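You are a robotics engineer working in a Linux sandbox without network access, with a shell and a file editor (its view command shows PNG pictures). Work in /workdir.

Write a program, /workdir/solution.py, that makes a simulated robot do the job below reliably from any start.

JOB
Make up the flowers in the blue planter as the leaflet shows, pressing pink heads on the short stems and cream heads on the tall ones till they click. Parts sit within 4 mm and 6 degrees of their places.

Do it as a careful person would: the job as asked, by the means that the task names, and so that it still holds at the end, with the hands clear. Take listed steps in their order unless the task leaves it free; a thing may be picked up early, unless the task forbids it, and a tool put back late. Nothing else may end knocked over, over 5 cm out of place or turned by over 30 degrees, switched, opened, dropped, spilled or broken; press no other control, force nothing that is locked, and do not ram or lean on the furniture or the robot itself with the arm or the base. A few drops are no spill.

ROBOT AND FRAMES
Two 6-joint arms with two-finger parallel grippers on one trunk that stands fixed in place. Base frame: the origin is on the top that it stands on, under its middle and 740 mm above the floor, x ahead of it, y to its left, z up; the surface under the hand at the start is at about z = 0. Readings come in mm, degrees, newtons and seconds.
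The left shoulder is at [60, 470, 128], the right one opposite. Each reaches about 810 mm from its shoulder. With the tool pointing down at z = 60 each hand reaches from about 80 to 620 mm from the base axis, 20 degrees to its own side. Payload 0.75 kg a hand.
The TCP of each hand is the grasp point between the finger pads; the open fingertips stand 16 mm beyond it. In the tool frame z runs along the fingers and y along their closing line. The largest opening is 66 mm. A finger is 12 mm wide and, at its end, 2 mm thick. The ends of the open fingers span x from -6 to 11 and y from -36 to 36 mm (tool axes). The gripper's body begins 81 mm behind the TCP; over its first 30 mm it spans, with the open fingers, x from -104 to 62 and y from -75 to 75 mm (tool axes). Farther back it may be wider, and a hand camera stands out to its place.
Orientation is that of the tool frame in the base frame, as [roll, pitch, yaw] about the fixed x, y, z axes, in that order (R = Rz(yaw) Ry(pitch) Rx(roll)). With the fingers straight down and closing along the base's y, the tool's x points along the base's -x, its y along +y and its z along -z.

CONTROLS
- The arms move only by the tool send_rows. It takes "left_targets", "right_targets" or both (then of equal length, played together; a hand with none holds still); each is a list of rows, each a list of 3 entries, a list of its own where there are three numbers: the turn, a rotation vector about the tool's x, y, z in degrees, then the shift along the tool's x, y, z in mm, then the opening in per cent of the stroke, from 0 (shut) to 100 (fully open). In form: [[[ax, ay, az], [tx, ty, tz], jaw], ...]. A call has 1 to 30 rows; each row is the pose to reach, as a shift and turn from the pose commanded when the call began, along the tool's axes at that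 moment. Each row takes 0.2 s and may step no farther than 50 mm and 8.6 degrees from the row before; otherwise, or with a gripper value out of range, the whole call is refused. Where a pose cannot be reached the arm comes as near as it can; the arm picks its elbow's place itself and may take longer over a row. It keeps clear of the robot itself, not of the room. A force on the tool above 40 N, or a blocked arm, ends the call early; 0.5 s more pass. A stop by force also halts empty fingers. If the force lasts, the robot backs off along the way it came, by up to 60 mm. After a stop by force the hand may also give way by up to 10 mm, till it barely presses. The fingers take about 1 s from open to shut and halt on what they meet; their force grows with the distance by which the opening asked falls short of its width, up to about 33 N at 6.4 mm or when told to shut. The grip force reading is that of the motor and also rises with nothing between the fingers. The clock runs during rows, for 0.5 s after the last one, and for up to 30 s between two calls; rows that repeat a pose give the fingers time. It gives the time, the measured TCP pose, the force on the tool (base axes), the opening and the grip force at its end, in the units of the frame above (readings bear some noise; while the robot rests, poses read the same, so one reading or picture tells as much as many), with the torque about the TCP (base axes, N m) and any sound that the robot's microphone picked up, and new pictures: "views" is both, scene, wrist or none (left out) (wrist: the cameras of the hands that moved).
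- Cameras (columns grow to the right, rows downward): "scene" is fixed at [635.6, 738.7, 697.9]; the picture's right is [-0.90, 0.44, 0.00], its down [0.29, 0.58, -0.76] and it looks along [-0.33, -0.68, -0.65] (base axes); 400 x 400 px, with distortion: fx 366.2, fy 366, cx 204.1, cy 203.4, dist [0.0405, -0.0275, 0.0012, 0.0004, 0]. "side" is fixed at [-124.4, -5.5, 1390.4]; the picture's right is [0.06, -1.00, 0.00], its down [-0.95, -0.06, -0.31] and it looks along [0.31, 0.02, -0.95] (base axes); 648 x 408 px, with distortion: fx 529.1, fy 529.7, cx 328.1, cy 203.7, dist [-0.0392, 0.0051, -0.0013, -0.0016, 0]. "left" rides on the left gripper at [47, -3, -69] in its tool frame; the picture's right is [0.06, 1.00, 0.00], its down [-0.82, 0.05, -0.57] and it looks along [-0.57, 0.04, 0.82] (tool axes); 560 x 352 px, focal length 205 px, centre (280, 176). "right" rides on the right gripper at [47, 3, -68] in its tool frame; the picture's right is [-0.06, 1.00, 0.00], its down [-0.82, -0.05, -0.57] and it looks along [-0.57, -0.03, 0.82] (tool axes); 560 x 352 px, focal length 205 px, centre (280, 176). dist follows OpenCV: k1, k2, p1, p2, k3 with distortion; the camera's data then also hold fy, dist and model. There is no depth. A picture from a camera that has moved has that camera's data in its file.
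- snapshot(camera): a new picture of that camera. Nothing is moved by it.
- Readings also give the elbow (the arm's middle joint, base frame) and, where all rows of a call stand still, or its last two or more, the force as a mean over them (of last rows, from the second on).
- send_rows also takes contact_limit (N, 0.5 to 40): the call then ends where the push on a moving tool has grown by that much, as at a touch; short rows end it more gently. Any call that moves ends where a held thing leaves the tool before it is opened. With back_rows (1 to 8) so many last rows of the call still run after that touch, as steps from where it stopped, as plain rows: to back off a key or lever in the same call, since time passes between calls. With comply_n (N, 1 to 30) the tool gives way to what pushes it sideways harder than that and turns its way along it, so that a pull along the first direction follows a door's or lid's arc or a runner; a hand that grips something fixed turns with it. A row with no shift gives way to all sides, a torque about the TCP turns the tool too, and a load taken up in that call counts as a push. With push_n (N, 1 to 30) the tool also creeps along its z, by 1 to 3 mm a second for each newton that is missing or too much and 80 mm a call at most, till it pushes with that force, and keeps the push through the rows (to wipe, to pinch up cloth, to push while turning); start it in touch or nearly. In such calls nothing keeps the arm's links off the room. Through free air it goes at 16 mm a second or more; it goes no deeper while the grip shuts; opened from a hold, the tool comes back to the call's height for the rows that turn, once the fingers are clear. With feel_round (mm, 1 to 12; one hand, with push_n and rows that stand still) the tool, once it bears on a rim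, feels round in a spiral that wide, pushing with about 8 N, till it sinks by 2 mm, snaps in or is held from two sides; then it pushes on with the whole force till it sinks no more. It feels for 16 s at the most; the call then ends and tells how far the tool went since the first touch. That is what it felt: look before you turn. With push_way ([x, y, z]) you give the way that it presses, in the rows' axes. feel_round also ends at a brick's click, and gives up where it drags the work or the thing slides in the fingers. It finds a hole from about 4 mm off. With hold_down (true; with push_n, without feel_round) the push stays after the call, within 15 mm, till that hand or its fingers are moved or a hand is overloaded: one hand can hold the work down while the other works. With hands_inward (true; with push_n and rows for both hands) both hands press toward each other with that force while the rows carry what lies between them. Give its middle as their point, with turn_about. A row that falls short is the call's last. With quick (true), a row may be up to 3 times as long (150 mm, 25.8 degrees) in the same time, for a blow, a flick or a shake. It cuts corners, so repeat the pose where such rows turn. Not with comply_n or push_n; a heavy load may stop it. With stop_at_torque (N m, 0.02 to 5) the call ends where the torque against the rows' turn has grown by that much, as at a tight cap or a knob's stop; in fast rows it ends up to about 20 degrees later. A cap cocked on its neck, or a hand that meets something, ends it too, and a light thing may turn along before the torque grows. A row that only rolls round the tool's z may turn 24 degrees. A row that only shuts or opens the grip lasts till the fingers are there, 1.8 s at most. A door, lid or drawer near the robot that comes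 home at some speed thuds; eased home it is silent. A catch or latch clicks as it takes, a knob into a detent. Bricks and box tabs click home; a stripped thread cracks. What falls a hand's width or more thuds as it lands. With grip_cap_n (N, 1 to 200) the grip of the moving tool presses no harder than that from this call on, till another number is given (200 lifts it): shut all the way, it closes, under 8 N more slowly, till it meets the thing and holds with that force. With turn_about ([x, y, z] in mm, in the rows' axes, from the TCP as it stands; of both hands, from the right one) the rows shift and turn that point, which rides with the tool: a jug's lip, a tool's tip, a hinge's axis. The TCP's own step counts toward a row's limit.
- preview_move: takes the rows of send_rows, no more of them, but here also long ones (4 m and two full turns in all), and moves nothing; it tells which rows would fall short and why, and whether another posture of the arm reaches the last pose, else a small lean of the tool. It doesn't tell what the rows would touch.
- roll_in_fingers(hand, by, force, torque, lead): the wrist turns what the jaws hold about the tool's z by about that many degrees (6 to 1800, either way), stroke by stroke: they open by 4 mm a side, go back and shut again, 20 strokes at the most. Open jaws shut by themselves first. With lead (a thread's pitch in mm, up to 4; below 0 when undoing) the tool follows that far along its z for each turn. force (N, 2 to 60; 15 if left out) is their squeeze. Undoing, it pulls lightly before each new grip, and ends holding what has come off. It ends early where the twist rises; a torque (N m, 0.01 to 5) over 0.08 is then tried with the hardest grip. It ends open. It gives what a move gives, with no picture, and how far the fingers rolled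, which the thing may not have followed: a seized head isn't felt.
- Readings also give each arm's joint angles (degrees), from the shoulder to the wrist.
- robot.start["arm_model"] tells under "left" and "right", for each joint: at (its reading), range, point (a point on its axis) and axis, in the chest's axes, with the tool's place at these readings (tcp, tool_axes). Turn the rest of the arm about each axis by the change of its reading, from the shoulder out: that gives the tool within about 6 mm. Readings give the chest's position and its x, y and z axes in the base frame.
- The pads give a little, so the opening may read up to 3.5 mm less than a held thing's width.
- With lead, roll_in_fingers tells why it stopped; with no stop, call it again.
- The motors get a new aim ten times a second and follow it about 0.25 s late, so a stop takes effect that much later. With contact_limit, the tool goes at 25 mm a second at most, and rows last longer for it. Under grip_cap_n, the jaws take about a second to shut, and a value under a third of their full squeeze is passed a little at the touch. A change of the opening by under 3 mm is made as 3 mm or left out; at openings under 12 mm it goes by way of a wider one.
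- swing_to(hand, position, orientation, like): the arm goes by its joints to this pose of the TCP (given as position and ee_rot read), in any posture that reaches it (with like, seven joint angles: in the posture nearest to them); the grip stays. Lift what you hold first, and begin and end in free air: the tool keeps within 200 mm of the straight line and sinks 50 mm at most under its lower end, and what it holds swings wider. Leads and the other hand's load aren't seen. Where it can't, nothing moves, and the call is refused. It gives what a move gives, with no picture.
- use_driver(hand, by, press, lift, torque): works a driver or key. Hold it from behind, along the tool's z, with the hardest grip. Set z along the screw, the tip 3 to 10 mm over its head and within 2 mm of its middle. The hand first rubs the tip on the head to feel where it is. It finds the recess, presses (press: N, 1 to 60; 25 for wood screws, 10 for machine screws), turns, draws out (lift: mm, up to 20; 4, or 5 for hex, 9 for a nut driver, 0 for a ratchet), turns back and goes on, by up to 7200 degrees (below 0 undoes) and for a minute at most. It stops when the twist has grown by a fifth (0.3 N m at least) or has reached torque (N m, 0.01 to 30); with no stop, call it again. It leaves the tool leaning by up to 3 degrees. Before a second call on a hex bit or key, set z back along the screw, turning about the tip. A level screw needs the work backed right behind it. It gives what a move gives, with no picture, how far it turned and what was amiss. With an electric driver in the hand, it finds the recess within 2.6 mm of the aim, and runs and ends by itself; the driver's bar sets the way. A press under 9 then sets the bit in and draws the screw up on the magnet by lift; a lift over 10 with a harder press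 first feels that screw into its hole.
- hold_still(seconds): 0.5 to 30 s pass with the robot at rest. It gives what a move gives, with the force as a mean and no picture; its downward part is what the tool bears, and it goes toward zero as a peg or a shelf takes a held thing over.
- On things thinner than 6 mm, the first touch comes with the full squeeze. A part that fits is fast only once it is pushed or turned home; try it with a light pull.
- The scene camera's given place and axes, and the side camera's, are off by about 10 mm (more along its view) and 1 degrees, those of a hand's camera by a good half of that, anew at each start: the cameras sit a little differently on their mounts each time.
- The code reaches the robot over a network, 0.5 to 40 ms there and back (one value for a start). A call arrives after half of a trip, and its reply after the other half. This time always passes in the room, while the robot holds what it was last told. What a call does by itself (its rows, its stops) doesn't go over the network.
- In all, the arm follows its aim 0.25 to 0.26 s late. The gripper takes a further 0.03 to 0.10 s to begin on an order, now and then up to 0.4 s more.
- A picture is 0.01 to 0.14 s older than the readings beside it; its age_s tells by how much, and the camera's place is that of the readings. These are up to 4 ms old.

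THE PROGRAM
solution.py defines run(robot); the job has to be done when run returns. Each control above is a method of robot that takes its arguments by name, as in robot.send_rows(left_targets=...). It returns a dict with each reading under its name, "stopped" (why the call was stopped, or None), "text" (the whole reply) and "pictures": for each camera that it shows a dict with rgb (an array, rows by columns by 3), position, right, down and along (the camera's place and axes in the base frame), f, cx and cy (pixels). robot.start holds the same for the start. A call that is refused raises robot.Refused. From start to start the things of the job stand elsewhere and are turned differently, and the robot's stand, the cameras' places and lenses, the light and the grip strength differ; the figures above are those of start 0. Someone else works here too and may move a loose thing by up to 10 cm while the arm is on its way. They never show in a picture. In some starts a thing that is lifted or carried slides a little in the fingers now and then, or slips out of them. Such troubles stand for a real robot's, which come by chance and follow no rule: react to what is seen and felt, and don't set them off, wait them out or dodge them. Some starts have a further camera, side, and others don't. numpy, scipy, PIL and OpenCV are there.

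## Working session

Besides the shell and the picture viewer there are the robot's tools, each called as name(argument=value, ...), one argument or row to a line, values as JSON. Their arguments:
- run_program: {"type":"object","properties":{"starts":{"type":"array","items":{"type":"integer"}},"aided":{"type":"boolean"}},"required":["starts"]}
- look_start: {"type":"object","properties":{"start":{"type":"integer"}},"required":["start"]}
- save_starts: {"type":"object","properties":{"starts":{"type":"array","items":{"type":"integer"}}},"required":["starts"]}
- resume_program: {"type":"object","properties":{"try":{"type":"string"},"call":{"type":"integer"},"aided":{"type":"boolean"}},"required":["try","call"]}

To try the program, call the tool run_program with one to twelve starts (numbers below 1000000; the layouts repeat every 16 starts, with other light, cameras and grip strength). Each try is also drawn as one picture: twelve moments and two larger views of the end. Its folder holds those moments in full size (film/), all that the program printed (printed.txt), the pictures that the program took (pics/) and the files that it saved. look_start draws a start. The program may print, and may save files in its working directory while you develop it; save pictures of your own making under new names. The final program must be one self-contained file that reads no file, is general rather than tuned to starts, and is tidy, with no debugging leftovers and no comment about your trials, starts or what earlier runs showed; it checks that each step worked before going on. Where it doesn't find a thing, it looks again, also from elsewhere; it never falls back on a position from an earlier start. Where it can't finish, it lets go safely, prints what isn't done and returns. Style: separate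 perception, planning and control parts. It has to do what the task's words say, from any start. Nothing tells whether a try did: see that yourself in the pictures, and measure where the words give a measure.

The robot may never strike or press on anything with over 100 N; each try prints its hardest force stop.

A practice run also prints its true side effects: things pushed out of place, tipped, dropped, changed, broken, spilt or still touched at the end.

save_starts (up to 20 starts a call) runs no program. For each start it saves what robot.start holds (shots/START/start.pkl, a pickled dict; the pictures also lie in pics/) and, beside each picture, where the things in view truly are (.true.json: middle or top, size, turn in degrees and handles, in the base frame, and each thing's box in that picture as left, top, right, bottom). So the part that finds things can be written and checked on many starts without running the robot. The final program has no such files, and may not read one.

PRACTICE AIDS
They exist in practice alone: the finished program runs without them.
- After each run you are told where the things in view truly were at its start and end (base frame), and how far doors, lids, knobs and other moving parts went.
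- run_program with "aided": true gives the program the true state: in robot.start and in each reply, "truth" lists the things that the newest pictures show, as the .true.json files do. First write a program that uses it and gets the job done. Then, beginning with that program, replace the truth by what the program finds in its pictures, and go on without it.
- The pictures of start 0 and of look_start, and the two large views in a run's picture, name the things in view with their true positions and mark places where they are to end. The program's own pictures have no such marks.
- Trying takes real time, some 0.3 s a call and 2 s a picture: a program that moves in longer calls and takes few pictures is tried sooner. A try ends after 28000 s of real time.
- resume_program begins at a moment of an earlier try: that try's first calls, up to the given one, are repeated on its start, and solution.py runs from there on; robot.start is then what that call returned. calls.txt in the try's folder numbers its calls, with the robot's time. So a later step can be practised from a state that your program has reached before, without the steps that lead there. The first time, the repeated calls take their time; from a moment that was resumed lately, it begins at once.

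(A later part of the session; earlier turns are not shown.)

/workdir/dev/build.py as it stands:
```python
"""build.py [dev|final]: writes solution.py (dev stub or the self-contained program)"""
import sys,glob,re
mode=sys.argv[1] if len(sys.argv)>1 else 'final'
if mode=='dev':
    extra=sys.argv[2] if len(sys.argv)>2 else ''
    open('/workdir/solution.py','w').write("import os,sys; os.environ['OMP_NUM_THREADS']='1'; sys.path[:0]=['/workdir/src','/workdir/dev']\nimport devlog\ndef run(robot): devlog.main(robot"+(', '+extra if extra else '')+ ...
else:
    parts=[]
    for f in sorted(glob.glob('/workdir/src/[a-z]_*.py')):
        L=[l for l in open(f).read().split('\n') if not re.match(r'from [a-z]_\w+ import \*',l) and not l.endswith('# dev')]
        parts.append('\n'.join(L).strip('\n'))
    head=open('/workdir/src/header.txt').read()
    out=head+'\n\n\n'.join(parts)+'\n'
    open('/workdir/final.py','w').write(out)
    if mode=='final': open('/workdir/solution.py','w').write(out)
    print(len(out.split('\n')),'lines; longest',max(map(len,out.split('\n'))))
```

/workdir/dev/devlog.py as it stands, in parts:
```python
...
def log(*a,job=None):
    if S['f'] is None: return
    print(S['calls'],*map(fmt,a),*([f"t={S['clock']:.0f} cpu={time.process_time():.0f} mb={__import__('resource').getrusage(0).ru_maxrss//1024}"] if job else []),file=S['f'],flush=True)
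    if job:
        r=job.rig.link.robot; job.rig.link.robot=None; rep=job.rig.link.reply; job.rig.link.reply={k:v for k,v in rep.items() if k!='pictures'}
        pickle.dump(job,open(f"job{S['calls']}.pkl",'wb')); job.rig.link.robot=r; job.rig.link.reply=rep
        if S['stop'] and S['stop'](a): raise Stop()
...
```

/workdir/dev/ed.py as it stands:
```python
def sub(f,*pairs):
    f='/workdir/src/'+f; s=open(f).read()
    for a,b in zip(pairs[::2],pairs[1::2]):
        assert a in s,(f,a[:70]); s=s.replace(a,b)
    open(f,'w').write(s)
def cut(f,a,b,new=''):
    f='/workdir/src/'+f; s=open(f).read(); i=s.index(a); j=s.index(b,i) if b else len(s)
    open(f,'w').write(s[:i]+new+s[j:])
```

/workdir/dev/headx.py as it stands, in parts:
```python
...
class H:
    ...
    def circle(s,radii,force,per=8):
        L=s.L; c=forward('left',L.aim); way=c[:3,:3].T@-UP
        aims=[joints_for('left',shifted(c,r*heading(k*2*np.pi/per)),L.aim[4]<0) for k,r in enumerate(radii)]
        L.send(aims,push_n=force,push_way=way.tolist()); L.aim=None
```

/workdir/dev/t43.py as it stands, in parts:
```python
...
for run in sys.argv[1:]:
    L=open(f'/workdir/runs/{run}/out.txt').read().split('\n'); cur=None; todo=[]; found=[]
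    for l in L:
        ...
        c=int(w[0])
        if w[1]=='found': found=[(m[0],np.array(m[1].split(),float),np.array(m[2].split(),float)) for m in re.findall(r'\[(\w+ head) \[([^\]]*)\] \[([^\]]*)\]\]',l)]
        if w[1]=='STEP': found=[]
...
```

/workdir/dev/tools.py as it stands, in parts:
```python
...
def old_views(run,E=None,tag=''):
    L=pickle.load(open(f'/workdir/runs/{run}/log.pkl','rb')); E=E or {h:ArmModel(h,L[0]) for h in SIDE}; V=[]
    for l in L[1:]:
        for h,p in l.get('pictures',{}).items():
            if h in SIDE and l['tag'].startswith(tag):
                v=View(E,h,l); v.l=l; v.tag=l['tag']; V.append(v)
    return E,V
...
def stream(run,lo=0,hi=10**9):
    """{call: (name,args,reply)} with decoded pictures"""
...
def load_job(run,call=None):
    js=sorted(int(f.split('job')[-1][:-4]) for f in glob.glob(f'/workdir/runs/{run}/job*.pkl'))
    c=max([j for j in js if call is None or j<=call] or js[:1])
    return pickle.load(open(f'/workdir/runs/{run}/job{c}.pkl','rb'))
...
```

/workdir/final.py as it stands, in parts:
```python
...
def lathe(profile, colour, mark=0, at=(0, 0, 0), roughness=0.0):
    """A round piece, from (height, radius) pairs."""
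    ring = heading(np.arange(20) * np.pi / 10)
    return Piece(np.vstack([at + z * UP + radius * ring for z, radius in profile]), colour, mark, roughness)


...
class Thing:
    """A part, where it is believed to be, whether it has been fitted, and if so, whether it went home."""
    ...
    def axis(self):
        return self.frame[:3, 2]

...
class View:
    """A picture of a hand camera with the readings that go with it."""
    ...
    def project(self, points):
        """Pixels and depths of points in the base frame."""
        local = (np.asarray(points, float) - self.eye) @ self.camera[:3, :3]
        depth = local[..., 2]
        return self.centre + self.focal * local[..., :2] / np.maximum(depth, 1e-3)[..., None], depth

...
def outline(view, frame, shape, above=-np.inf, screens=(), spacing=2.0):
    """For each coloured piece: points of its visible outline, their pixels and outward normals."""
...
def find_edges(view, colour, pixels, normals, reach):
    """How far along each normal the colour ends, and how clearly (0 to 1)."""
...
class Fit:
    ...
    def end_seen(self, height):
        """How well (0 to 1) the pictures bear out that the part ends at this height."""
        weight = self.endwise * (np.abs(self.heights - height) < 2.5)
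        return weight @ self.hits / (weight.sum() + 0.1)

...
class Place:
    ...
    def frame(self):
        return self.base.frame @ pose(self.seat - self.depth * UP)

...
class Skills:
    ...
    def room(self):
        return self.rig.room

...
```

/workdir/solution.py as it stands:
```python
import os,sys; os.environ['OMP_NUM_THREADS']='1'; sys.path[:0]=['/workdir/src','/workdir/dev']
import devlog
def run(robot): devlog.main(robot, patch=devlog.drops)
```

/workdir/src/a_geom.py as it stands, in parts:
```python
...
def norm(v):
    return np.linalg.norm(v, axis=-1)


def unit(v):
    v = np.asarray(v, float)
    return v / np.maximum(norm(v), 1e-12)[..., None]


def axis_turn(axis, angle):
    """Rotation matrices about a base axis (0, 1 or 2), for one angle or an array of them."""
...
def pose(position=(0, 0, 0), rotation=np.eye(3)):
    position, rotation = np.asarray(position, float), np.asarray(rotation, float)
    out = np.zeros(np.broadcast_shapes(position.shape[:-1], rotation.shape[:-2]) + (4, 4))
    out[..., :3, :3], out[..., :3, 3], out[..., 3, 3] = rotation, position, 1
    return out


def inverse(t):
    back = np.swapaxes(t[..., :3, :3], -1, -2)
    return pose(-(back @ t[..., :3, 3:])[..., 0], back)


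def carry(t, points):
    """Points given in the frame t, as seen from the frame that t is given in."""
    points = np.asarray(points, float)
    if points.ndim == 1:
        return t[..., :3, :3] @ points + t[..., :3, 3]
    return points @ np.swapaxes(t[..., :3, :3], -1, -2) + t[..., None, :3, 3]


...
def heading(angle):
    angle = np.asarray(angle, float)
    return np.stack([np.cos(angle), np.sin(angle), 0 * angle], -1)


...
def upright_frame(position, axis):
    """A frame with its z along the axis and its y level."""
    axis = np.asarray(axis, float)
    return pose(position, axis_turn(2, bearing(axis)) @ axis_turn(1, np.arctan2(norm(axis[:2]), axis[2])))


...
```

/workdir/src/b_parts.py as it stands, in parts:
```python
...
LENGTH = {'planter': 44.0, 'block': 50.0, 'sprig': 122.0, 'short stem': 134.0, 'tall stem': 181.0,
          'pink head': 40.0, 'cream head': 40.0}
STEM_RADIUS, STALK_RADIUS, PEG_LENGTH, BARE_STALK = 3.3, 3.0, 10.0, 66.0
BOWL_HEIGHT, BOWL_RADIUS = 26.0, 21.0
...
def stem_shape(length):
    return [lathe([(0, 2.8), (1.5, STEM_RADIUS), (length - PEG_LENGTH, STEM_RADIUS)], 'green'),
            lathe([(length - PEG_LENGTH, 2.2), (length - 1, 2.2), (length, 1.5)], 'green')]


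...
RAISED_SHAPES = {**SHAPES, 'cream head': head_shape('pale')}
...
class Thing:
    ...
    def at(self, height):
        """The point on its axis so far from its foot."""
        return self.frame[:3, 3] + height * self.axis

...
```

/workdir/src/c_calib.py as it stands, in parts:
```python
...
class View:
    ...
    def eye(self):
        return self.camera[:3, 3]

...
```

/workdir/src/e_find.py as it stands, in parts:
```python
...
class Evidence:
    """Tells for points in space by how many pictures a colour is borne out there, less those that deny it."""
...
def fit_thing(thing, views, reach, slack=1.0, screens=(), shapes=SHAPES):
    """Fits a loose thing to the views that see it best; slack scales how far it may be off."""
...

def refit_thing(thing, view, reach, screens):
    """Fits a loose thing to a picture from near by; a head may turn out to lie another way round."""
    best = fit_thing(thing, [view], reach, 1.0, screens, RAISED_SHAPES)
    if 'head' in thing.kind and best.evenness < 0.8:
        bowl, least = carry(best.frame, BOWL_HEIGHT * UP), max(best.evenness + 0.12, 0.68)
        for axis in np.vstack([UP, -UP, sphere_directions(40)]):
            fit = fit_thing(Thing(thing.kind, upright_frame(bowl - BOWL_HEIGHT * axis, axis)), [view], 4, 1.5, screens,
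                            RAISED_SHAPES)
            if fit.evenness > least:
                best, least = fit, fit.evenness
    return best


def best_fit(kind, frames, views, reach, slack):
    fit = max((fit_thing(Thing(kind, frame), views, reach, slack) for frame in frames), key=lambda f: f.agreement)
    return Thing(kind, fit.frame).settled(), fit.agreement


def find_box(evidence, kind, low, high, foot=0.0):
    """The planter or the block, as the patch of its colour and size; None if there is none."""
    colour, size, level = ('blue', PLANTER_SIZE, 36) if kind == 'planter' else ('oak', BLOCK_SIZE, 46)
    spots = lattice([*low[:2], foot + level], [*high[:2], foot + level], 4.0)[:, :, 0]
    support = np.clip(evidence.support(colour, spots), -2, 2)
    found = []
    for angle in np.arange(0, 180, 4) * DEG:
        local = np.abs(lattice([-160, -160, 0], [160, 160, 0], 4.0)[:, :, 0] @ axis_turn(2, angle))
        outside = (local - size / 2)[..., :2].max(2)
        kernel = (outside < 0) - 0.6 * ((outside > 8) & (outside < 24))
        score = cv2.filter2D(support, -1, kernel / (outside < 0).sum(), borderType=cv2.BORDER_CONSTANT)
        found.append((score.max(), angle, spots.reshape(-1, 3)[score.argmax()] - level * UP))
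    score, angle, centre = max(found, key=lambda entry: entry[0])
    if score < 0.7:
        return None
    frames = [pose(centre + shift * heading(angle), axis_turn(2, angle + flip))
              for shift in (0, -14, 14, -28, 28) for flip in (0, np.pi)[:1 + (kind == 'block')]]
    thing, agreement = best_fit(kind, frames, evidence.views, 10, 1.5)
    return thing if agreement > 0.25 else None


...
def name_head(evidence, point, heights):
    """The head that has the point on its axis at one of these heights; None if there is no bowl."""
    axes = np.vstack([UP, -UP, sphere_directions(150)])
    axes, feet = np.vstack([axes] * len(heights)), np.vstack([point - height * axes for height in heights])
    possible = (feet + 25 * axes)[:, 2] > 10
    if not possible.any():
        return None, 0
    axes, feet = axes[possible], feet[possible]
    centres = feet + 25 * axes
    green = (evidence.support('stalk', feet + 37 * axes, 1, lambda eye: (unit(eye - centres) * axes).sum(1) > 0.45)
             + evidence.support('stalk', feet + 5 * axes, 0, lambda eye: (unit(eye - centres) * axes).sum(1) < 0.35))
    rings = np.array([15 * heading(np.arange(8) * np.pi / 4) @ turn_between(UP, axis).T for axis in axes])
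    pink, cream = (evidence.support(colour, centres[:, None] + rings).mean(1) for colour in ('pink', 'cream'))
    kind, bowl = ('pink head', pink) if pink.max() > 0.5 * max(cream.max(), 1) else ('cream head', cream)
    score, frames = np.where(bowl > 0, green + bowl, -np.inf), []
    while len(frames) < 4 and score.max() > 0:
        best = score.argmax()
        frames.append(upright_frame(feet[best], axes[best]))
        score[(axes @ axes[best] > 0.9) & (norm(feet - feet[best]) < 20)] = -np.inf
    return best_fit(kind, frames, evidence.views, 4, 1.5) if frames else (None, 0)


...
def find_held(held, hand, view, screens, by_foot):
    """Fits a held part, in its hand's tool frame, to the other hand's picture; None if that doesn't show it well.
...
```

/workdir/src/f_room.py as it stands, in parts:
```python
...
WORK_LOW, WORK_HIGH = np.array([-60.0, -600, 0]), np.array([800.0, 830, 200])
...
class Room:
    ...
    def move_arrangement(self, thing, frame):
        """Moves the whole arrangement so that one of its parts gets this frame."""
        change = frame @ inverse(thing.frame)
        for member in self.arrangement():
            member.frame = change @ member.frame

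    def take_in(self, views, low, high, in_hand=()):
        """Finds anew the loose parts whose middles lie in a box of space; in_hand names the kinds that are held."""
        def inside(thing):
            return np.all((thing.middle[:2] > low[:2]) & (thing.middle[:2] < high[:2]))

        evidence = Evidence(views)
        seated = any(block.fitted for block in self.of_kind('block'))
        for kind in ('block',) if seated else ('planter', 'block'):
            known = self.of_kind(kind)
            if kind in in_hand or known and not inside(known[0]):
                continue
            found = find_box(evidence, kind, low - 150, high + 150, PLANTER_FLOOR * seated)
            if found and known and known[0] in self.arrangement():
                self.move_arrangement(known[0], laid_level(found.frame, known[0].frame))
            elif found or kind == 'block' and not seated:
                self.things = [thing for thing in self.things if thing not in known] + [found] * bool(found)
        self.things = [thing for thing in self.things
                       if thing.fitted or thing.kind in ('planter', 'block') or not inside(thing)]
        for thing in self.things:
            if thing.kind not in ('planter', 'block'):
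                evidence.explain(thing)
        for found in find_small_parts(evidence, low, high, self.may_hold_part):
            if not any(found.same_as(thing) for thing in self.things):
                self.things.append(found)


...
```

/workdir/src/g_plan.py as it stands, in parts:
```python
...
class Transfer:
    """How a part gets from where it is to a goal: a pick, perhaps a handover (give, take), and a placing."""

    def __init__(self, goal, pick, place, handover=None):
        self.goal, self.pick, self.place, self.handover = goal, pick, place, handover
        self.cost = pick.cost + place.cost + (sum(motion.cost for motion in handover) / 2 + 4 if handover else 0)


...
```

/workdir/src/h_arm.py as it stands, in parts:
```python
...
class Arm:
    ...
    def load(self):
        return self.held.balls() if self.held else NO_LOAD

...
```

```bash
cd /workdir/dev && cat > t53.py <<'E'
from tools import *
for run in ('034_start32','034_start40','032_start28','032_start24'):
    out=[]
    for c in sorted(int(f.split('job')[-1][:-4]) for f in glob.glob(f'/workdir/runs/{run}/job*.pkl'))[-6:]:
        job=load_job(run,c); out.append('%d:%.0e'%(c,max(np.abs(t.frame[:3,:3]@t.frame[:3,:3].T-np.eye(3)).max() for t in job.rig.room.things)))
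    print(run,*out)
E
python t53.py; sed -n 40,196p ../src/d_fit.py
```

```text
034_start32 1174:5e-08 1264:4e-07 1364:1e-06 1827:7e-02 1836:7e-02 2021:5e+00
034_start40 1605:9e-03 1689:7e-02 1745:2e-01 1772:4e-01 1973:6e-01 2112:6e-01
032_start28 919:3e-17 972:3e-17 1021:3e-17 1090:3e-17 1203:5e-20 1212:5e-20
032_start24 826:1e-16 876:3e-16 981:8e-16 1040:2e-15 1100:7e-15 1110:7e-15
def tints(view):
    """Brightness, greenness and coolness of each pixel, all relative to the table."""
    if 'tints' not in view.cache:
        smooth = cv2.GaussianBlur(view.rgb.astype(np.float32), (0, 0), 0.6)
        red, green, blue = cv2.split(np.log(smooth / view.model.table_colour.astype(np.float32) + 0.06))
        view.cache['tints'] = green, 1.45 * green - red - 0.45 * blue, blue - 0.55 * green - 0.45 * red
    return view.cache['tints']


def standing_out(light):
    """How much brighter or darker each pixel is than its wider surroundings."""
    small = np.clip(128 + 64 * light[::4, ::4], 0, 255).astype(np.uint8)
    return light - (cv2.resize(cv2.medianBlur(small, 25), light.shape[::-1]) - np.float32(128)) / 64


COLOURS = {
    'green': lambda light, green, cool: np.clip(green / 0.4, -0.1, 1.3),
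    'stalk': lambda light, green, cool: ramp(green, 0.08, 0.2) * ramp(green - 0.8 * cool, 0.14, 0.28),
    'leaf': lambda light, green, cool: ramp(green, 0.07, 0.14) * ramp(0.8 * cool - green, -0.4, -0.22),
    'yellow': lambda light, green, cool: ramp(green, 0.08, 0.2) * ramp(light, -2.4, -1.2),
    'pink': lambda light, green, cool: ramp(-green, 0.08, 0.4),
    'cream': lambda light, green, cool: ramp(np.abs(standing_out(light) + 0.05), 0.12, 0.3) * ramp(green, -0.3, -0.15),
    'pale': lambda light, green, cool: ramp(-np.abs(green), -0.25, -0.12) * ramp(light, -1.3, -0.9),
    'blue': lambda light, green, cool: ramp(cool, 0.2, 0.4) * ramp(light, -1.6, -1.2),
    'oak': lambda light, green, cool: ramp(-cool, 0.04, 0.16) * ramp(-np.abs(green), -0.2, -0.1),
    'dark': lambda light, green, cool: ramp(cv2.dilate(light, np.ones((9, 9))) - light, 0.15, 1.0),
}


def colour_map(view, colour):
    if colour not in view.cache:
        view.cache[colour] = COLOURS[colour](*tints(view))
    return view.cache[colour]


def outline(view, frame, shape, above=-np.inf, screens=(), spacing=2.0):
    """For each coloured piece: points of its visible outline, their pixels and outward normals."""
    hulls = []
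    for piece in shape:
        corners = carry(frame, piece.corners)
        pixels, depth = view.project(corners)
        facing = unit(view.eye - corners.mean(0)) @ frame[:3, 2]
        if piece.colour is None:
            corners, pixels, depth = corners[depth > 15], pixels[depth > 15], depth[depth > 15]
        if len(depth) > 2 and depth.min() > 15 and (facing * piece.mark > 0.35 or not piece.mark):
            order = cv2.convexHull(pixels.astype(np.float32), returnPoints=False)[:, 0]
            sides = pixels[np.roll(order, -1)] - pixels[order]
            hulls.append((piece, corners[order], pixels[order], depth[order], sides,
                          unit(sides)[:, ::-1] * [1, -1], norm(corners.mean(0) - view.eye)))
    for piece, corners, pixels, depth, sides, normals, distance in hulls:
        if piece.colour is None:
            continue
        reached = np.r_[0, np.cumsum(norm(sides))]
        at = np.linspace(0, reached[-1], int(np.clip(reached[-1] / spacing, 8, 1500)), endpoint=False) + 1e-3
        k = np.searchsorted(reached[1:-1], at)
        share = ((at - reached[k]) / norm(sides)[k])[:, None]
        spots, after = pixels[k] + share * sides[k], (k + 1) % len(pixels)
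        share = share / (share + (1 - share) * (depth[after] / depth[k])[:, None])
        points = corners[k] + share * (corners[after] - corners[k])
        shown = (sample(clear_mask(view), spots[None])[0] == 1) & (points[:, 2] > above)
        shown &= np.cumsum(shown) % (1 + shown.sum() // 200) == 0
        for other, _, its_pixels, _, _, its_normals, its_distance in hulls:
            in_front = other.colour in ('green', None) or its_distance < distance
            if other is not piece and (other.colour == piece.colour or in_front and not (other.mark or piece.mark)):
                shown &= ((spots[:, None] - its_pixels) * its_normals).sum(2).max(1) > 1
        if screens and shown.any():
            shown[shown] = in_sight(view.eye, points[shown], screens)
        if shown.any():
            yield piece, points[shown], spots[shown], normals[k][shown]


def find_edges(view, colour, pixels, normals, reach):
    """How far along each normal the colour ends, and how clearly (0 to 1)."""
    steps = np.arange(-np.ceil(reach) - 2, np.ceil(reach) + 2.1, 0.5)
    line = pixels[:, None] + steps[:, None] * normals[:, None]
    amount, clear = sample(colour_map(view, colour), line), sample(clear_mask(view), line)
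    rgb = sample(view.rgb, line).astype(float)
    drop = amount[:, :-6] - amount[:, 6:]
    if colour == 'pale':
        drop = amount[:, :-6] * norm(np.log((rgb[:, :-6] + 20) / (rgb[:, 6:] + 20))) / 0.4
    drop = np.clip(drop, 0, 1) * (clear[:, :-6] * clear[:, 6:] == 1)
    change, steps = norm(rgb[:, 4:-2] - rgb[:, 2:-4]), steps[3:-3]
    best = (drop * np.sqrt(change) / (1 + (steps / reach) ** 2)).argmax(1)
    near = (np.abs(steps - steps[best, None]) < 1.1) * (change ** 3 + 1e-6)
    return near @ steps / near.sum(1), ramp(drop[np.arange(len(best)), best], 0.15, 0.5)


class Fit:
    """A part's frame, fitted so that its outline lies on the edges in the pictures.

    spread tells how far it may shift (mm) and turn (degrees) about the pivot, along the given axes.
    With a carrier (a pose) the frame and the axes are given relative to that.
    Only what lies above the given level, and behind none of the screens (solids), counts.
    """

    SWELL = 0.6  # By so many pixels, blur may push the whole outline out or in.

    def __init__(self, shape, frame, views, spread, pivot=(0, 0, 0), axes=np.eye(3), carrier=np.eye(4),
                 above=-np.inf, screens=()):
        self.shape, self.views, self.carrier, self.screens = shape, views, carrier, screens
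        self.first, self.axes, self.pivot, self.above = frame, axes, carry(frame, pivot), above
        self.spread = np.array(spread, float) * [1, 1, 1, DEG, DEG, DEG]
        self.frame, self.moved = frame, np.zeros(6)
        self.agreement, self.doubt = 0.0, np.diag(self.spread ** 2)
        self.hits, self.heights, self.endwise, self.colours = np.zeros((4, 0))

    def run(self, reach=6.0):
        """Edges are first sought within reach (mm), then ever nearer."""
        while True:
            self.step(reach)
            if reach < 0.8:
                return self
            reach *= 0.55

    def step(self, reach):
        frame, axes, found = self.carrier @ self.frame, self.carrier[:3, :3] @ self.axes, []
        pivot = carry(self.carrier, self.pivot + self.axes @ self.moved[:3])
        for view in self.views:
            for piece, points, pixels, normals in outline(view, frame, self.shape, self.above, self.screens):
                depth = view.project(points)[1]
                reaches = np.maximum([reach, 0], 0.6 * piece.roughness)
                span, near = np.clip(reaches * view.focal / depth.mean(), 1.5, 30)
                miss, clearness = find_edges(view, piece.colour, pixels, normals, span)
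                noise = np.hypot(0.7 * span, piece.roughness * view.focal / depth)
                away = -(normals * (pixels - view.centre)).sum(1)
                slope = np.c_[view.focal * normals, away] / depth[:, None] @ view.camera[:3, :3].T
                found.append((np.c_[slope @ axes, np.cross(points - pivot, slope) @ axes] * self.spread, miss,
                              clearness / (1 + (1.6 * miss / span) ** 2) ** 2 / noise ** 2,
                              clearness * (np.abs(miss) < near), carry(inverse(frame), points)[:, 2],
                              (unit(slope) @ frame[:3, 2]) ** 2, np.full(len(miss), piece.colour)))
        if not found:
            self.agreement, (self.hits, self.heights, self.endwise, self.colours) = 0.0, np.zeros((4, 0))
            return
        rows, misses, weights, self.hits, self.heights, self.endwise, self.colours = map(np.concatenate, zip(*found))
        rows = np.c_[rows, np.full(len(rows), self.SWELL)]
        doubt = np.linalg.inv(rows.T @ (rows * weights[:, None]) + np.eye(7))[:6]
        self.moved += self.spread * (doubt @ (rows.T @ (weights * misses) - np.r_[self.moved / self.spread, 0]))
        spin = turn(self.axes @ self.moved[3:])
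        self.frame = pose(self.pivot + self.axes @ self.moved[:3] - spin @ self.pivot, spin) @ self.first
        self.agreement = self.hits.mean()
        self.doubt = doubt[:, :6] * np.outer(self.spread, self.spread)

    @property
    def evenness(self):
        """The agreement, with each colour counting alike."""
        return np.mean([self.hits[self.colours == colour].mean() for colour in set(self.colours)] or 0)

    def end_seen(self, height):
        """How well (0 to 1) the pictures bear out that the part ends at this height."""
        weight = self.endwise * (np.abs(self.heights - height) < 2.5)
        return weight @ self.hits / (weight.sum() + 0.1)

    def doubt_at(self, point):
        """The covariance of a point of the part, along the axes that its frame is given in."""
        lever = carry(self.frame, point) - self.pivot - self.axes @ self.moved[:3]
        slope = np.c_[self.axes, np.cross(self.axes.T, lever).T]
        return slope @ self.doubt @ slope.T
```

```bash
cd /workdir/dev && python - <<'E'
from ed import *
sub('f_room.py','change = frame @ inverse(thing.frame)','change = frame @ np.linalg.inv(thing.frame)')
sub('e_find.py','''def refit_thing(thing, view, reach, screens):
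    """Fits a loose thing to a picture from near by; a head may turn out to lie another way round."""
    best = fit_thing(thing, [view], reach, 1.0, screens, RAISED_SHAPES)
''','''def narrowing(stem, end, view, screens):
    """By how much (mm) a stem looks thinner at one end than a little farther along; NaN if that isn't seen."""
    way = np.sign(LENGTH[stem.kind] / 2 - end)
    rod = lathe([(end, STEM_RADIUS), (end + 26 * way, STEM_RADIUS)], 'green')
    for _, points, pixels, normals in outline(view, stem.frame, [rod], screens=screens, spacing=0.7):
        pixel_size = view.project(stem.at(end))[1] / view.focal
        miss, clearness = find_edges(view, 'green', pixels, normals, max(1.8 / pixel_size, 1.5))
        along = way * (carry(inverse(stem.frame), points)[:, 2] - end)
        side = (points - stem.at(end)) @ unit(np.cross(stem.axis, view.eye - stem.at(end))) / STEM_RADIUS
        strips = [miss[(np.abs(along - middle) < half) & (sign * side > 0.9) & (clearness > 0.5)]
                  for middle, half in ((18, 5), (5, 3)) for sign in (1, -1)]
        if min(map(len, strips)) > 3:
            return pixel_size * np.array([np.median(strip) for strip in strips]) @ [1, 1, -1, -1]
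    return np.nan


def refit_thing(thing, view, reach, screens):
    """Fits a loose thing to a picture from near by; a head or a lying stem may turn out to be another way round."""
    best = fit_thing(thing, [view], reach, 1.0, screens, RAISED_SHAPES)
''')
E
cat > t54.py <<'E'
"""peg or foot statistics"""
from tools import *
import re
runs=sys.argv[1:]; res={'rack top':[],'held foot':[]}
for run in runs:
    L=open(f'/workdir/runs/{run}/out.txt').read().split('\n'); job=load_job(run,int(next(l for l in L if 'STEP short' in l).split()[0])); E=job.rig.link.models
    want=[]; cur=None; found=''
    nums=lambda s:np.array(re.findall(r'-?[\d.]+',s),float)
    for l in L:
        w=l.split()
        if len(w)<2: continue
        if w[1]=='found': found=l
        if w[1]=='PICK':
            cur=None
            if 'stem' in l:
                mid=nums(l[l.index('['):l.index(']')]); hand='left' if 'left' in l else 'right'; kind=' '.join(w[2:4]); ax=UP
                if mid[2]<60:
                    ax=None
                    for ll in L:
                        for m in re.finditer(kind+r' \[([^\]]*)\] \[([^\]]*)\]',ll):
                            if norm(nums(m[1])-mid)<3: ax=unit(nums(m[2]))
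                if ax is not None: cur=dict(t=Thing(kind,upright_frame(mid-LENGTH[kind]/2*ax,ax)),hand=hand,held=None)
        if cur and w[1]=='confirm': want.append((int(w[0]),'c',cur))
        if cur and w[1]=='closed': a=re.findall(r'\[([^\]]*)\]',l); cur['held']=Thing(cur['t'].kind,upright_frame(nums(a[0]),unit(nums(a[1]))))
        if cur and w[1]=='handover': cur=None
        if cur and w[1]=='gauge' and cur['held']: want.append((int(w[0]),'g',cur))
    calls={c for c,_,_ in want}; S={}; last={}
    with open(f'/workdir/runs/{run}/log.pkl','rb') as f:
        while True:
            try: c,n,k,d=pickle.load(f)
            except EOFError: break
            last={**last,**d}
            if c in calls: S[c]=dict(last,pictures={h:dict(p,rgb=cv2.imdecode(p['rgb'],1)) for h,p in d['pictures'].items()})
    for c,what,cur in want:
        t=cur['t']
        if what=='c':
            v=View(E,cur['hand'],S[c]); fit=fit_thing(t,[v],7); t.frame=fit.frame; n=[narrowing(t,e,v,()) for e in (0,LENGTH[t.kind])]
            if t.axis[2]>.95: res['rack top'].append(n[1])
            else: print(run,c,t.kind,round(fit.agreement,2),'foot/top',np.array(n))
        else:
            h=OTHER[cur['hand']]; v=View(E,h,S[c]); fit=find_held(cur['held'],cur['hand'],v,(),True)
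            if fit:
                n=narrowing(Thing(t.kind,fit.carrier@fit.frame),0,v,())
                if t.axis[2]>.95: res['held foot'].append(n)
                else: print(run,c,'   held',round(n,2))
for k,v in res.items(): v=np.array(v); print(k,len(v),'nan',np.isnan(v).sum(),np.nanpercentile(v,[0,2,10,50,90,98,100]))
E
python t54.py 034_start32 034_start34 034_start40 032_start17 032_start24 032_start25
```

```text
034_start32 1051 tall stem 0.94 foot/top [ nan 0.08]
034_start32 1054 tall stem 0.95 foot/top [  nan -0.07]
034_start32 1056 tall stem 0.95 foot/top [  nan -0.21]
034_start32 1065    held 1.55
034_start32 1069    held -2.6
034_start40 533 short stem 1.0 foot/top [ 2.1  -0.04]
034_start40 536 short stem 0.93 foot/top [2.17 0.01]
034_start40 538 short stem 0.91 foot/top [2.04 0.28]
034_start40 563 short stem 1.0 foot/top [ nan 0.02]
034_start40 566 short stem 0.95 foot/top [ nan 0.07]
034_start40 568 short stem 0.96 foot/top [ nan 0.04]
034_start40 578    held 2.23
034_start40 583    held 2.36
034_start40 609    held 2.49
034_start40 613    held 0.54
034_start40 634    held 0.06
034_start40 638    held 0.64
034_start40 1402 tall stem 0.88 foot/top [ nan 2.41]
034_start40 1405 tall stem 0.89 foot/top [ nan 1.59]
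034_start40 1407 tall stem 0.93 foot/top [ nan 1.15]
034_start40 1416    held 0.01
034_start40 1420    held 0.36
034_start40 1422    held nan
rack top 129 nan 13 [-0.09  0.27  0.51  2.18  2.41  2.53  3.12]
held foot 83 nan 1 [-0.42 -0.39 -0.16  0.05  0.51  1.16  2.66]
```

```bash
cd /workdir/dev && python - <<'E'
s=open('t54.py').read()
s=s.replace("if t.axis[2]>.95: res['rack top'].append(n[1])","""if t.axis[2]>.95:
                res['rack top'].append(n[1])
                if n[1]<1.5: ims.append(crop(v,t,n[1],fit.end_seen(LENGTH[t.kind])))""")
s=s.replace("runs=sys.argv[1:];","""ims=[]
def crop(v,t,n,e):
    p,d=v.project(t.at(LENGTH[t.kind]-10)); r=25*v.focal/d; M=np.array([[60/r,0,60-p[0]*60/r],[0,60/r,60-p[1]*60/r]]); im=cv2.warpAffine(v.rgb,M,(120,120))
    for h in (0,10,26): q=v.project(t.at(LENGTH[t.kind]-h))[0]; cv2.circle(im,tuple((M@[*q,1]).astype(int)),1,(255,0,0),-1)
    cv2.putText(im,'%.1f %.1f'%(n,e),(2,12),0,.45,(0,255,255)); return im
runs=sys.argv[1:];""")
s+="\nims+=[ims[0]*0]*(-len(ims)%10); cv2.imwrite('/workdir/v/a.png',np.vstack([np.hstack(ims[i:i+10]) for i in range(0,len(ims),10)])[...,::-1])\n"
open('t54.py','w').write(s)
E
python t54.py 034_start32 034_start34 034_start40 032_start17 032_start24 032_start25 | tail -2
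```

```text
rack top 129 nan 13 [-0.09  0.27  0.51  2.18  2.41  2.53  3.12]
held foot 83 nan 1 [-0.42 -0.39 -0.16  0.05  0.51  1.16  2.66]
```

View /workdir/v/a.png

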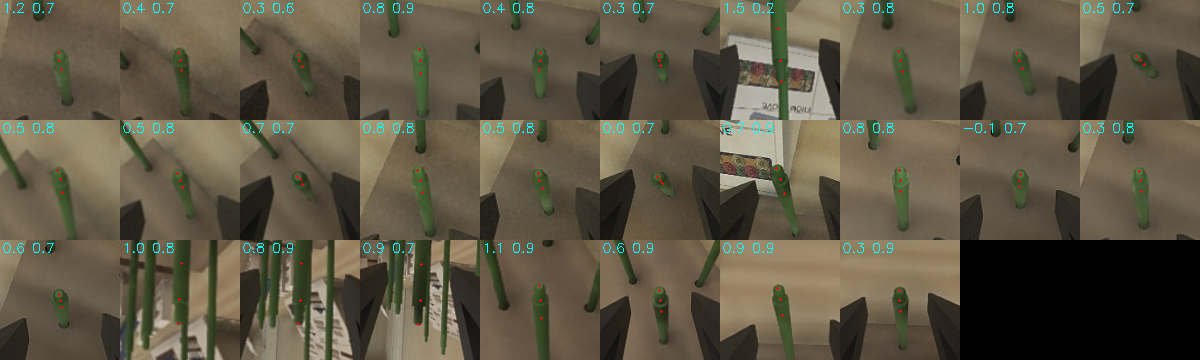

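```bash
cd /workdir/dev && python - <<'E'
from ed import *
sub('e_find.py','''        if min(map(len, strips)) > 3:
''','''        if min(map(len, strips)) > 3 and abs(unit(view.eye - stem.at(end)) @ stem.axis) < 0.8:
''','''    best = fit_thing(thing, [view], reach, 1.0, screens, RAISED_SHAPES)
    if 'head' in''','''    best = fit_thing(thing, [view], reach, 1.0, screens, RAISED_SHAPES)
    if 'stem' in thing.kind and thing.axis[2] < 0.95:
        stem, length = Thing(thing.kind, best.frame), LENGTH[thing.kind]
        foot, top = (narrowing(stem, end, view, screens) - (STEM_RADIUS - PEG_RADIUS) for end in (0, length))
        log('ends', foot, top)  # dev
        if np.nansum([foot, -top]) > 0.4:
            best.frame = upright_frame(stem.at(length), -stem.axis)
    if 'head' in''')
sub('b_parts.py','STEM_RADIUS, STALK_RADIUS, PEG_LENGTH, BARE_STALK = 3.3, 3.0, 10.0, 66.0','STEM_RADIUS, STALK_RADIUS, PEG_RADIUS, PEG_LENGTH, BARE_STALK = 3.3, 3.0, 2.2, 10.0, 66.0',
'[(length - PEG_LENGTH, 2.2), (length - 1, 2.2), (length, 1.5)]','[(length - PEG_LENGTH, PEG_RADIUS), (length - 1, PEG_RADIUS), (length, 1.5)]')
E
python t54.py 034_start32 034_start34 034_start40 032_start17 032_start24 032_start25 | grep -v held\ [0-9n-]
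grep "STEP\|SETBACK\|PICK\|found\|INSPECT" ../runs/034_start40/out.txt | cut -c1-200 | awk '$1<700 || $1>1740' | uniq -f1 | head -50
```

```text
034_start32 1051 tall stem 0.94 foot/top [ nan 0.08]
034_start32 1054 tall stem 0.95 foot/top [  nan -0.07]
034_start32 1056 tall stem 0.95 foot/top [  nan -0.21]
034_start40 533 short stem 1.0 foot/top [ 2.1  -0.04]
034_start40 536 short stem 0.93 foot/top [2.17  nan]
034_start40 538 short stem 0.91 foot/top [2.04  nan]
034_start40 563 short stem 1.0 foot/top [ nan 0.02]
034_start40 566 short stem 0.95 foot/top [ nan 0.07]
034_start40 568 short stem 0.96 foot/top [ nan 0.04]
034_start40 1402 tall stem 0.88 foot/top [ nan 2.41]
034_start40 1405 tall stem 0.89 foot/top [nan nan]
034_start40 1407 tall stem 0.93 foot/top [nan nan]
rack top 129 nan 42 [0.81 0.96 1.83 2.25 2.42 2.6  3.12]
held foot 83 nan 1 [-0.42 -0.39 -0.16  0.05  0.51  1.16  2.66]
78 STEP block None t=120 cpu=22 mb=448
78 PICK block [384.  20.  26.] left 1.1 1.9  
91 SETBACK (injected drop) block [333.  19.  91.]
94 SETBACK the block is not in the fingers
114 found [[cream head [395. 201.  31.] [0. 0. 1.]] [block [354.  11.  26.] [-0.03 -0.    1.  ]] [pink head [200. 113.  20.] [0. 0. 1.]] [cream head [469. -33.  20.] [0. 0. 1.]] [cream head [467. 129.
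114 PICK block [354.  11.  26.] right 1.5 2.9  
168 STEP sprig 0 t=306 cpu=34 mb=448
168 PICK sprig [ 101. -267.   27.] right 0.2 1.4  
207 STEP sprig 2 t=367 cpu=40 mb=448
207 PICK sprig [ 472. -137.   26.] right 1.5 3.4  
251 STEP sprig 4 t=437 cpu=45 mb=448
251 PICK sprig [ 510. -327.   27.] right 1.9 3.9  
294 STEP sprig 6 t=507 cpu=51 mb=448
294 SETBACK no loose sprig is in sight
369 PICK sprig [ 51. 331.  27.] left 1 1.7  
406 STEP short stem 1 t=694 cpu=63 mb=448
406 PICK short stem [ 356. -336.   71.] right 0 0.4  
448 STEP short stem 3 t=760 cpu=69 mb=448
448 PICK short stem [ 356. -270.   69.] right 0 0.6  
462 SETBACK (injected drop) short stem [293. -29. 315.]
465 SETBACK the short stem is not in the fingers
484 found [[planter [125.  57.  23.] [0. 0. 1.]] [pink head [201. 113.  19.] [-0. -0. -1.]] [cream head [468. -33.  20.] [0. 0. 1.]] [short stem [ 233. -156.    3.] [-0.44 -0.9  -0.  ]] [short stem [ 
484 PICK short stem [ 355. -204.   72.] right 0.1 0.7  
530 STEP short stem 5 t=918 cpu=78 mb=448
530 PICK short stem [ 233. -156.    3.] right 7.3 11.4  
544 SETBACK the fingers did not shut on the short stem
561 found [[tall stem [ 413. -240.   95.] [ 0.02 -0.03  1.  ]] [tall stem [ 413. -174.   94.] [ 0.02 -0.03  1.  ]] [short stem [ 234. -155.    4.] [0.43 0.9  0.  ]]]
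561 PICK short stem [ 234. -155.    4.] right 5.2 7.7  
605 SETBACK the short stem did not go into its hole
659 STEP pink head 1 t=1142 cpu=89 mb=448
659 PICK pink head [214. 372.  20.] left 0 0.5  
1745 STEP inspect t=2908 cpu=197 mb=448
1754 INSPECT [[pink head 1]]
1772 found [[planter [124.  58.  23.] [0. 0. 1.]] [short stem [70. 48. 67.] [-0.09 -0.06  0.99]]]
1772 STEP pink head 1 t=2991 cpu=209 mb=448
1772 SETBACK no loose pink head is in sight
1844 SETBACK no way to take a pink head was found
1860 found [[pink head [366.  12.  17.] [ 0.83 -0.25  0.5 ]]]
1860 SETBACK no way to take a pink head was found
1876 found [[pink head [366.  12.  17.] [ 0.81 -0.26  0.52]]]
1876 SETBACK no way to take a pink head was found
1892 found [[pink head [366.  12.  17.] [ 0.82 -0.26  0.5 ]]]
1892 SETBACK no way to take a pink head was found
1910 found [[pink head [366.  12.  17.] [ 0.82 -0.23  0.53]]]
1910 SETBACK no way to take a pink head was found
1925 found [[pink head [366.  12.  17.] [ 0.83 -0.25  0.49]]]
1925 SETBACK no way to take a pink head was found
1943 found [[pink head [366.  12.  17.] [ 0.82 -0.22  0.53]]]
1943 SETBACK no way to take a pink head was found
1958 found [[pink head [366.  12.  17.] [ 0.83 -0.27  0.49]]]
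```

```bash
cd /workdir/dev && sed -i "s/for run in (.*/for run in sys.argv[1:]:/" t53.py && python t53.py 034_start34; n=$(grep -m1 "cannot be seen" ../runs/034_start34/out.txt | cut -d' ' -f1); awk -v n=$n '$1>=n-22 && $1<=n+40' ../runs/034_start34/out.txt | grep -v "creep\|move \|off " | cut -c1-130 | head -40; echo; grep -B8 -A6 "block has slipped" ../runs/034_start43/out.txt | grep -v "creep\|move \|off " | cut -c1-130
```

```text
034_start34 1000:4e-13 1058:1e-12 1108:3e-12 1165:9e-12 1359:8e-11 1368:8e-11
1172 confirm cream head 0.39 148 [ 0.94 -0.59 -0.07] [1.   0.04 0.  ]
1174 confirm cream head 0.45 178 [ 0.32 -0.1  -0.45] [-0.02  0.23  0.  ]
1178 closed 37.8 33.1 [16.1 -0.  25.6] [-0.5   0.   -0.87]
1179 HOLD cream head right 0.6  
1182 viewpoint left [ 67. 118.   5.]
1183 gauge None [1 57 0.96]
1184 viewpoint left [129.  33.  23.]
1185 gauge None [1 55 0.95]
1187 viewpoint left [-111.  110.   59.]
1188 gauge None [1 53 0.94]
1189 viewpoint left [ -1. 178. 112.]
1190 gauge None [1 15 0.92]
1191 viewpoint left [81. 81. 72.]
1192 gauge None [1 41 0.95]
1193 SETBACK the cream head and its place cannot be seen well
1193 HOLD cream head right 0.6  
1196 viewpoint left [ 68. 116.   6.]
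1197 gauge None [1 58 0.96]
1198 viewpoint left [130.  35.   4.]
1199 gauge None [1 56 0.97]
1201 viewpoint left [-147.  146.   39.]
1202 gauge None [1 29 0.94]
1203 viewpoint left [ -1. 179. 112.]
1204 gauge None [1 15 0.92]
1206 viewpoint left [120.  71.  88.]
1207 gauge None [1 37 0.94]
1208 SETBACK the cream head and its place cannot be seen well
1208 HOLD cream head right 0.6  
1211 viewpoint left [ 67. 118.   4.]
1212 gauge None [1 59 0.96]
1213 viewpoint left [131.  34.   2.]
1214 gauge None [1 57 0.96]
1217 viewpoint left [-147.  147.   40.]
1218 gauge None [1 29 0.94]
1219 viewpoint left [  0. 179. 112.]
1220 gauge None [1 15 0.92]
1222 viewpoint left [120.  70.  88.]
1223 gauge None [1 37 0.94]
1224 SETBACK the cream head and its place cannot be seen well
1224 HOLD cream head right 0.7  

91 HOLD block right 5.9  
95 viewpoint left [-202.  116.   95.]
96 gauge [0.65 113 0.9] [1 152 1]
96    goal [160.7  58.9  38.2] change [-2.4  0.3 -6.8] sd 4.16 tilt [0.32 0.59]
97 SETBACK the block has slipped in the fingers
97 HOLD block right 8.3  relay
```

```bash
cd /workdir/dev && python - <<'E'
from ed import *
sub('e_find.py','''def find_box(evidence, kind, low, high, foot=0.0):
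    """The planter or the block, as the patch of its colour and size; None if there is none."""
''','''def box_frames(evidence, kind, low, high, foot, pitches):
    """Frames in which the planter or the block may stand at a level, going by the patch of its colour and size."""
''','''    if score < 0.7:
        return None
    frames = [pose(centre + shift * heading(angle), axis_turn(2, angle + flip))
              for shift in (0, -14, 14, -28, 28) for flip in (0, np.pi)[:1 + (kind == 'block')]]
    thing, agreement = best_fit(kind, frames, evidence.views, 10, 1.5)
    return thing if agreement > 0.25 else None
''','''    return [pose(centre + shift * heading(angle), axis_turn(2, angle + flip) @ axis_turn(1, pitch * DEG))
            for shift in (0, -14, 14, -28, 28) for flip in (0, np.pi)[:1 + (kind == 'block')] for pitch in pitches
            if score > 0.7]


def find_box(evidence, kind, low, high, seated):
    """The planter or the block, which unless seated may also rest on the planter's rim; None if there is none."""
    stands = [(PLANTER_FLOOR * seated, [0])]
    if kind == 'block' and not seated:
        stands += [(PLANTER_RIM, [0]), ((PLANTER_RIM + PLANTER_FLOOR) / 2, [-8, 8])]
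    best, least = None, 0.25
    for stand in stands:
        frames = box_frames(evidence, kind, low, high, *stand) if least < 0.55 else []
        thing, agreement = best_fit(kind, frames, evidence.views, 10, 1.5)
        log('box', kind, stand, agreement, thing and thing.middle)  # dev
        if agreement > least:
            best, least = thing, agreement
    return best
''','''def best_fit(kind, frames, views, reach, slack):
    fit = max(''','''def best_fit(kind, frames, views, reach, slack):
    """The thing as it fits best, starting from each of the frames, and how well it does."""
    if not frames:
        return None, 0
    fit = max(''','''    return best_fit(kind, frames, evidence.views, 4, 1.5) if frames else (None, 0)
''','''    return best_fit(kind, frames, evidence.views, 4, 1.5)
''')
sub('f_room.py','low - 150, high + 150, PLANTER_FLOOR * seated)','low - 150, high + 150, seated)')
E
cat > t55.py <<'E'
"""box search on logged pictures: t55 RUN lo hi"""
from tools import *
import devlog; devlog.S['f']=sys.stdout; devlog.S['show']=False
for run,lo,hi in zip(sys.argv[1::3],sys.argv[2::3],sys.argv[3::3]):
    job=load_job(run,int(next(l for l in open(f'/workdir/runs/{run}/out.txt') if 'STEP block' in l).split()[0])); E=job.rig.link.models
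    S=stream(run,0,int(hi)); last={}; V=[]
    for c,(n,k,d) in S.items():
        last={**last,**d}
        if c>=int(lo) and n=='snapshot': V.append(View(E,k['camera'],last))
    print(run,len(V)); t=find_box(Evidence(V),'block',WORK_LOW,WORK_HIGH,False); print(t and (t.middle,t.axis))
E
grep -m1 found ../runs/034_start45/out.txt | cut -c1-10; python t55.py 034_start45 96 114 034_start45 1 78 034_start39 95 112 034_start32 97 114 032_start28 1 78 032_start17 1 78 034_start34 1 78
```

```text
112 found 
034_start45 6
0 box block [0 [0]] 0.09 [168.7 179.3  31.8]
0 box block [42 [0]] 0.78 [156.6 174.1  67.5]
0 box block [25 [-8 8]] 0 None
(array([156.65, 174.08,  67.48]), array([-0.01,  0.08,  1.  ]))
034_start45 34
0 box block [0 [0]] 0.91 [397.8  87.4  25.2]
0 box block [42 [0]] 0 None
0 box block [25 [-8 8]] 0 None
(array([397.78,  87.45,  25.22]), array([-0.01,  0.  ,  1.  ]))
034_start39 6
0 box block [0 [0]] 0.39 [457.5  91.5  28.6]
0 box block [42 [0]] 0.08 [455.1 131.   67.3]
0 box block [25 [-8 8]] 0.15 [451.2  91.7  44.1]
(array([457.5 ,  91.46,  28.55]), array([-0.12, -0.  ,  0.99]))
034_start32 6
0 box block [0 [0]] 0.93 [310.1  36.1  25.9]
0 box block [42 [0]] 0 None
0 box block [25 [-8 8]] 0 None
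(array([310.07,  36.11,  25.95]), array([-0.02, -0.  ,  1.  ]))
032_start28 34
0 box block [0 [0]] 0.84 [339.4 -29.6  25.3]
0 box block [42 [0]] 0 None
0 box block [25 [-8 8]] 0 None
(array([339.36, -29.58,  25.33]), array([-0.,  0.,  1.]))
032_start17 34
0 box block [0 [0]] 0.95 [474.2  65.1  25.4]
0 box block [42 [0]] 0 None
0 box block [25 [-8 8]] 0 None
(array([474.25,  65.1 ,  25.37]), array([-0.01,  0.  ,  1.  ]))
034_start34 34
0 box block [0 [0]] 0.96 [356.6  18.5  25.5]
0 box block [42 [0]] 0 None
0 box block [25 [-8 8]] 0 None
(array([356.61,  18.55,  25.5 ]), array([0.01, 0.  , 1.  ]))
```

```bash
cd /workdir && python dev/build.py check; cp -r src bak/src_$(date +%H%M); ls bak; ls runs 2>/dev/null | tail -3; ls; cat dev/sm.sh
```

```text
2799 lines; longest 120
final_v1.py
src_0208
src_0255
src_0324
src_0435
src_0600
src_0645
src_0917
034_start40
034_start43
034_start45
bak
dev
final.py
pics
runs
shots
solution.py
src
start0
up.py
v
#!/bin/bash
# summary of runs: sm.sh 028
for d in /workdir/runs/$1_start*; do echo "== $(basename $d) $(tail -1 $d/calls.txt 2>/dev/null)"; grep -E "SETBACK|CRASH|Error|missed|feeling|TRUTH|END|handover$|handover |relay|! .*(stopped|reach)" $d/out.txt | grep -v "^[0-9]* handover [0-9]\|PICK" | cut -c1-${2:-170}; done
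```

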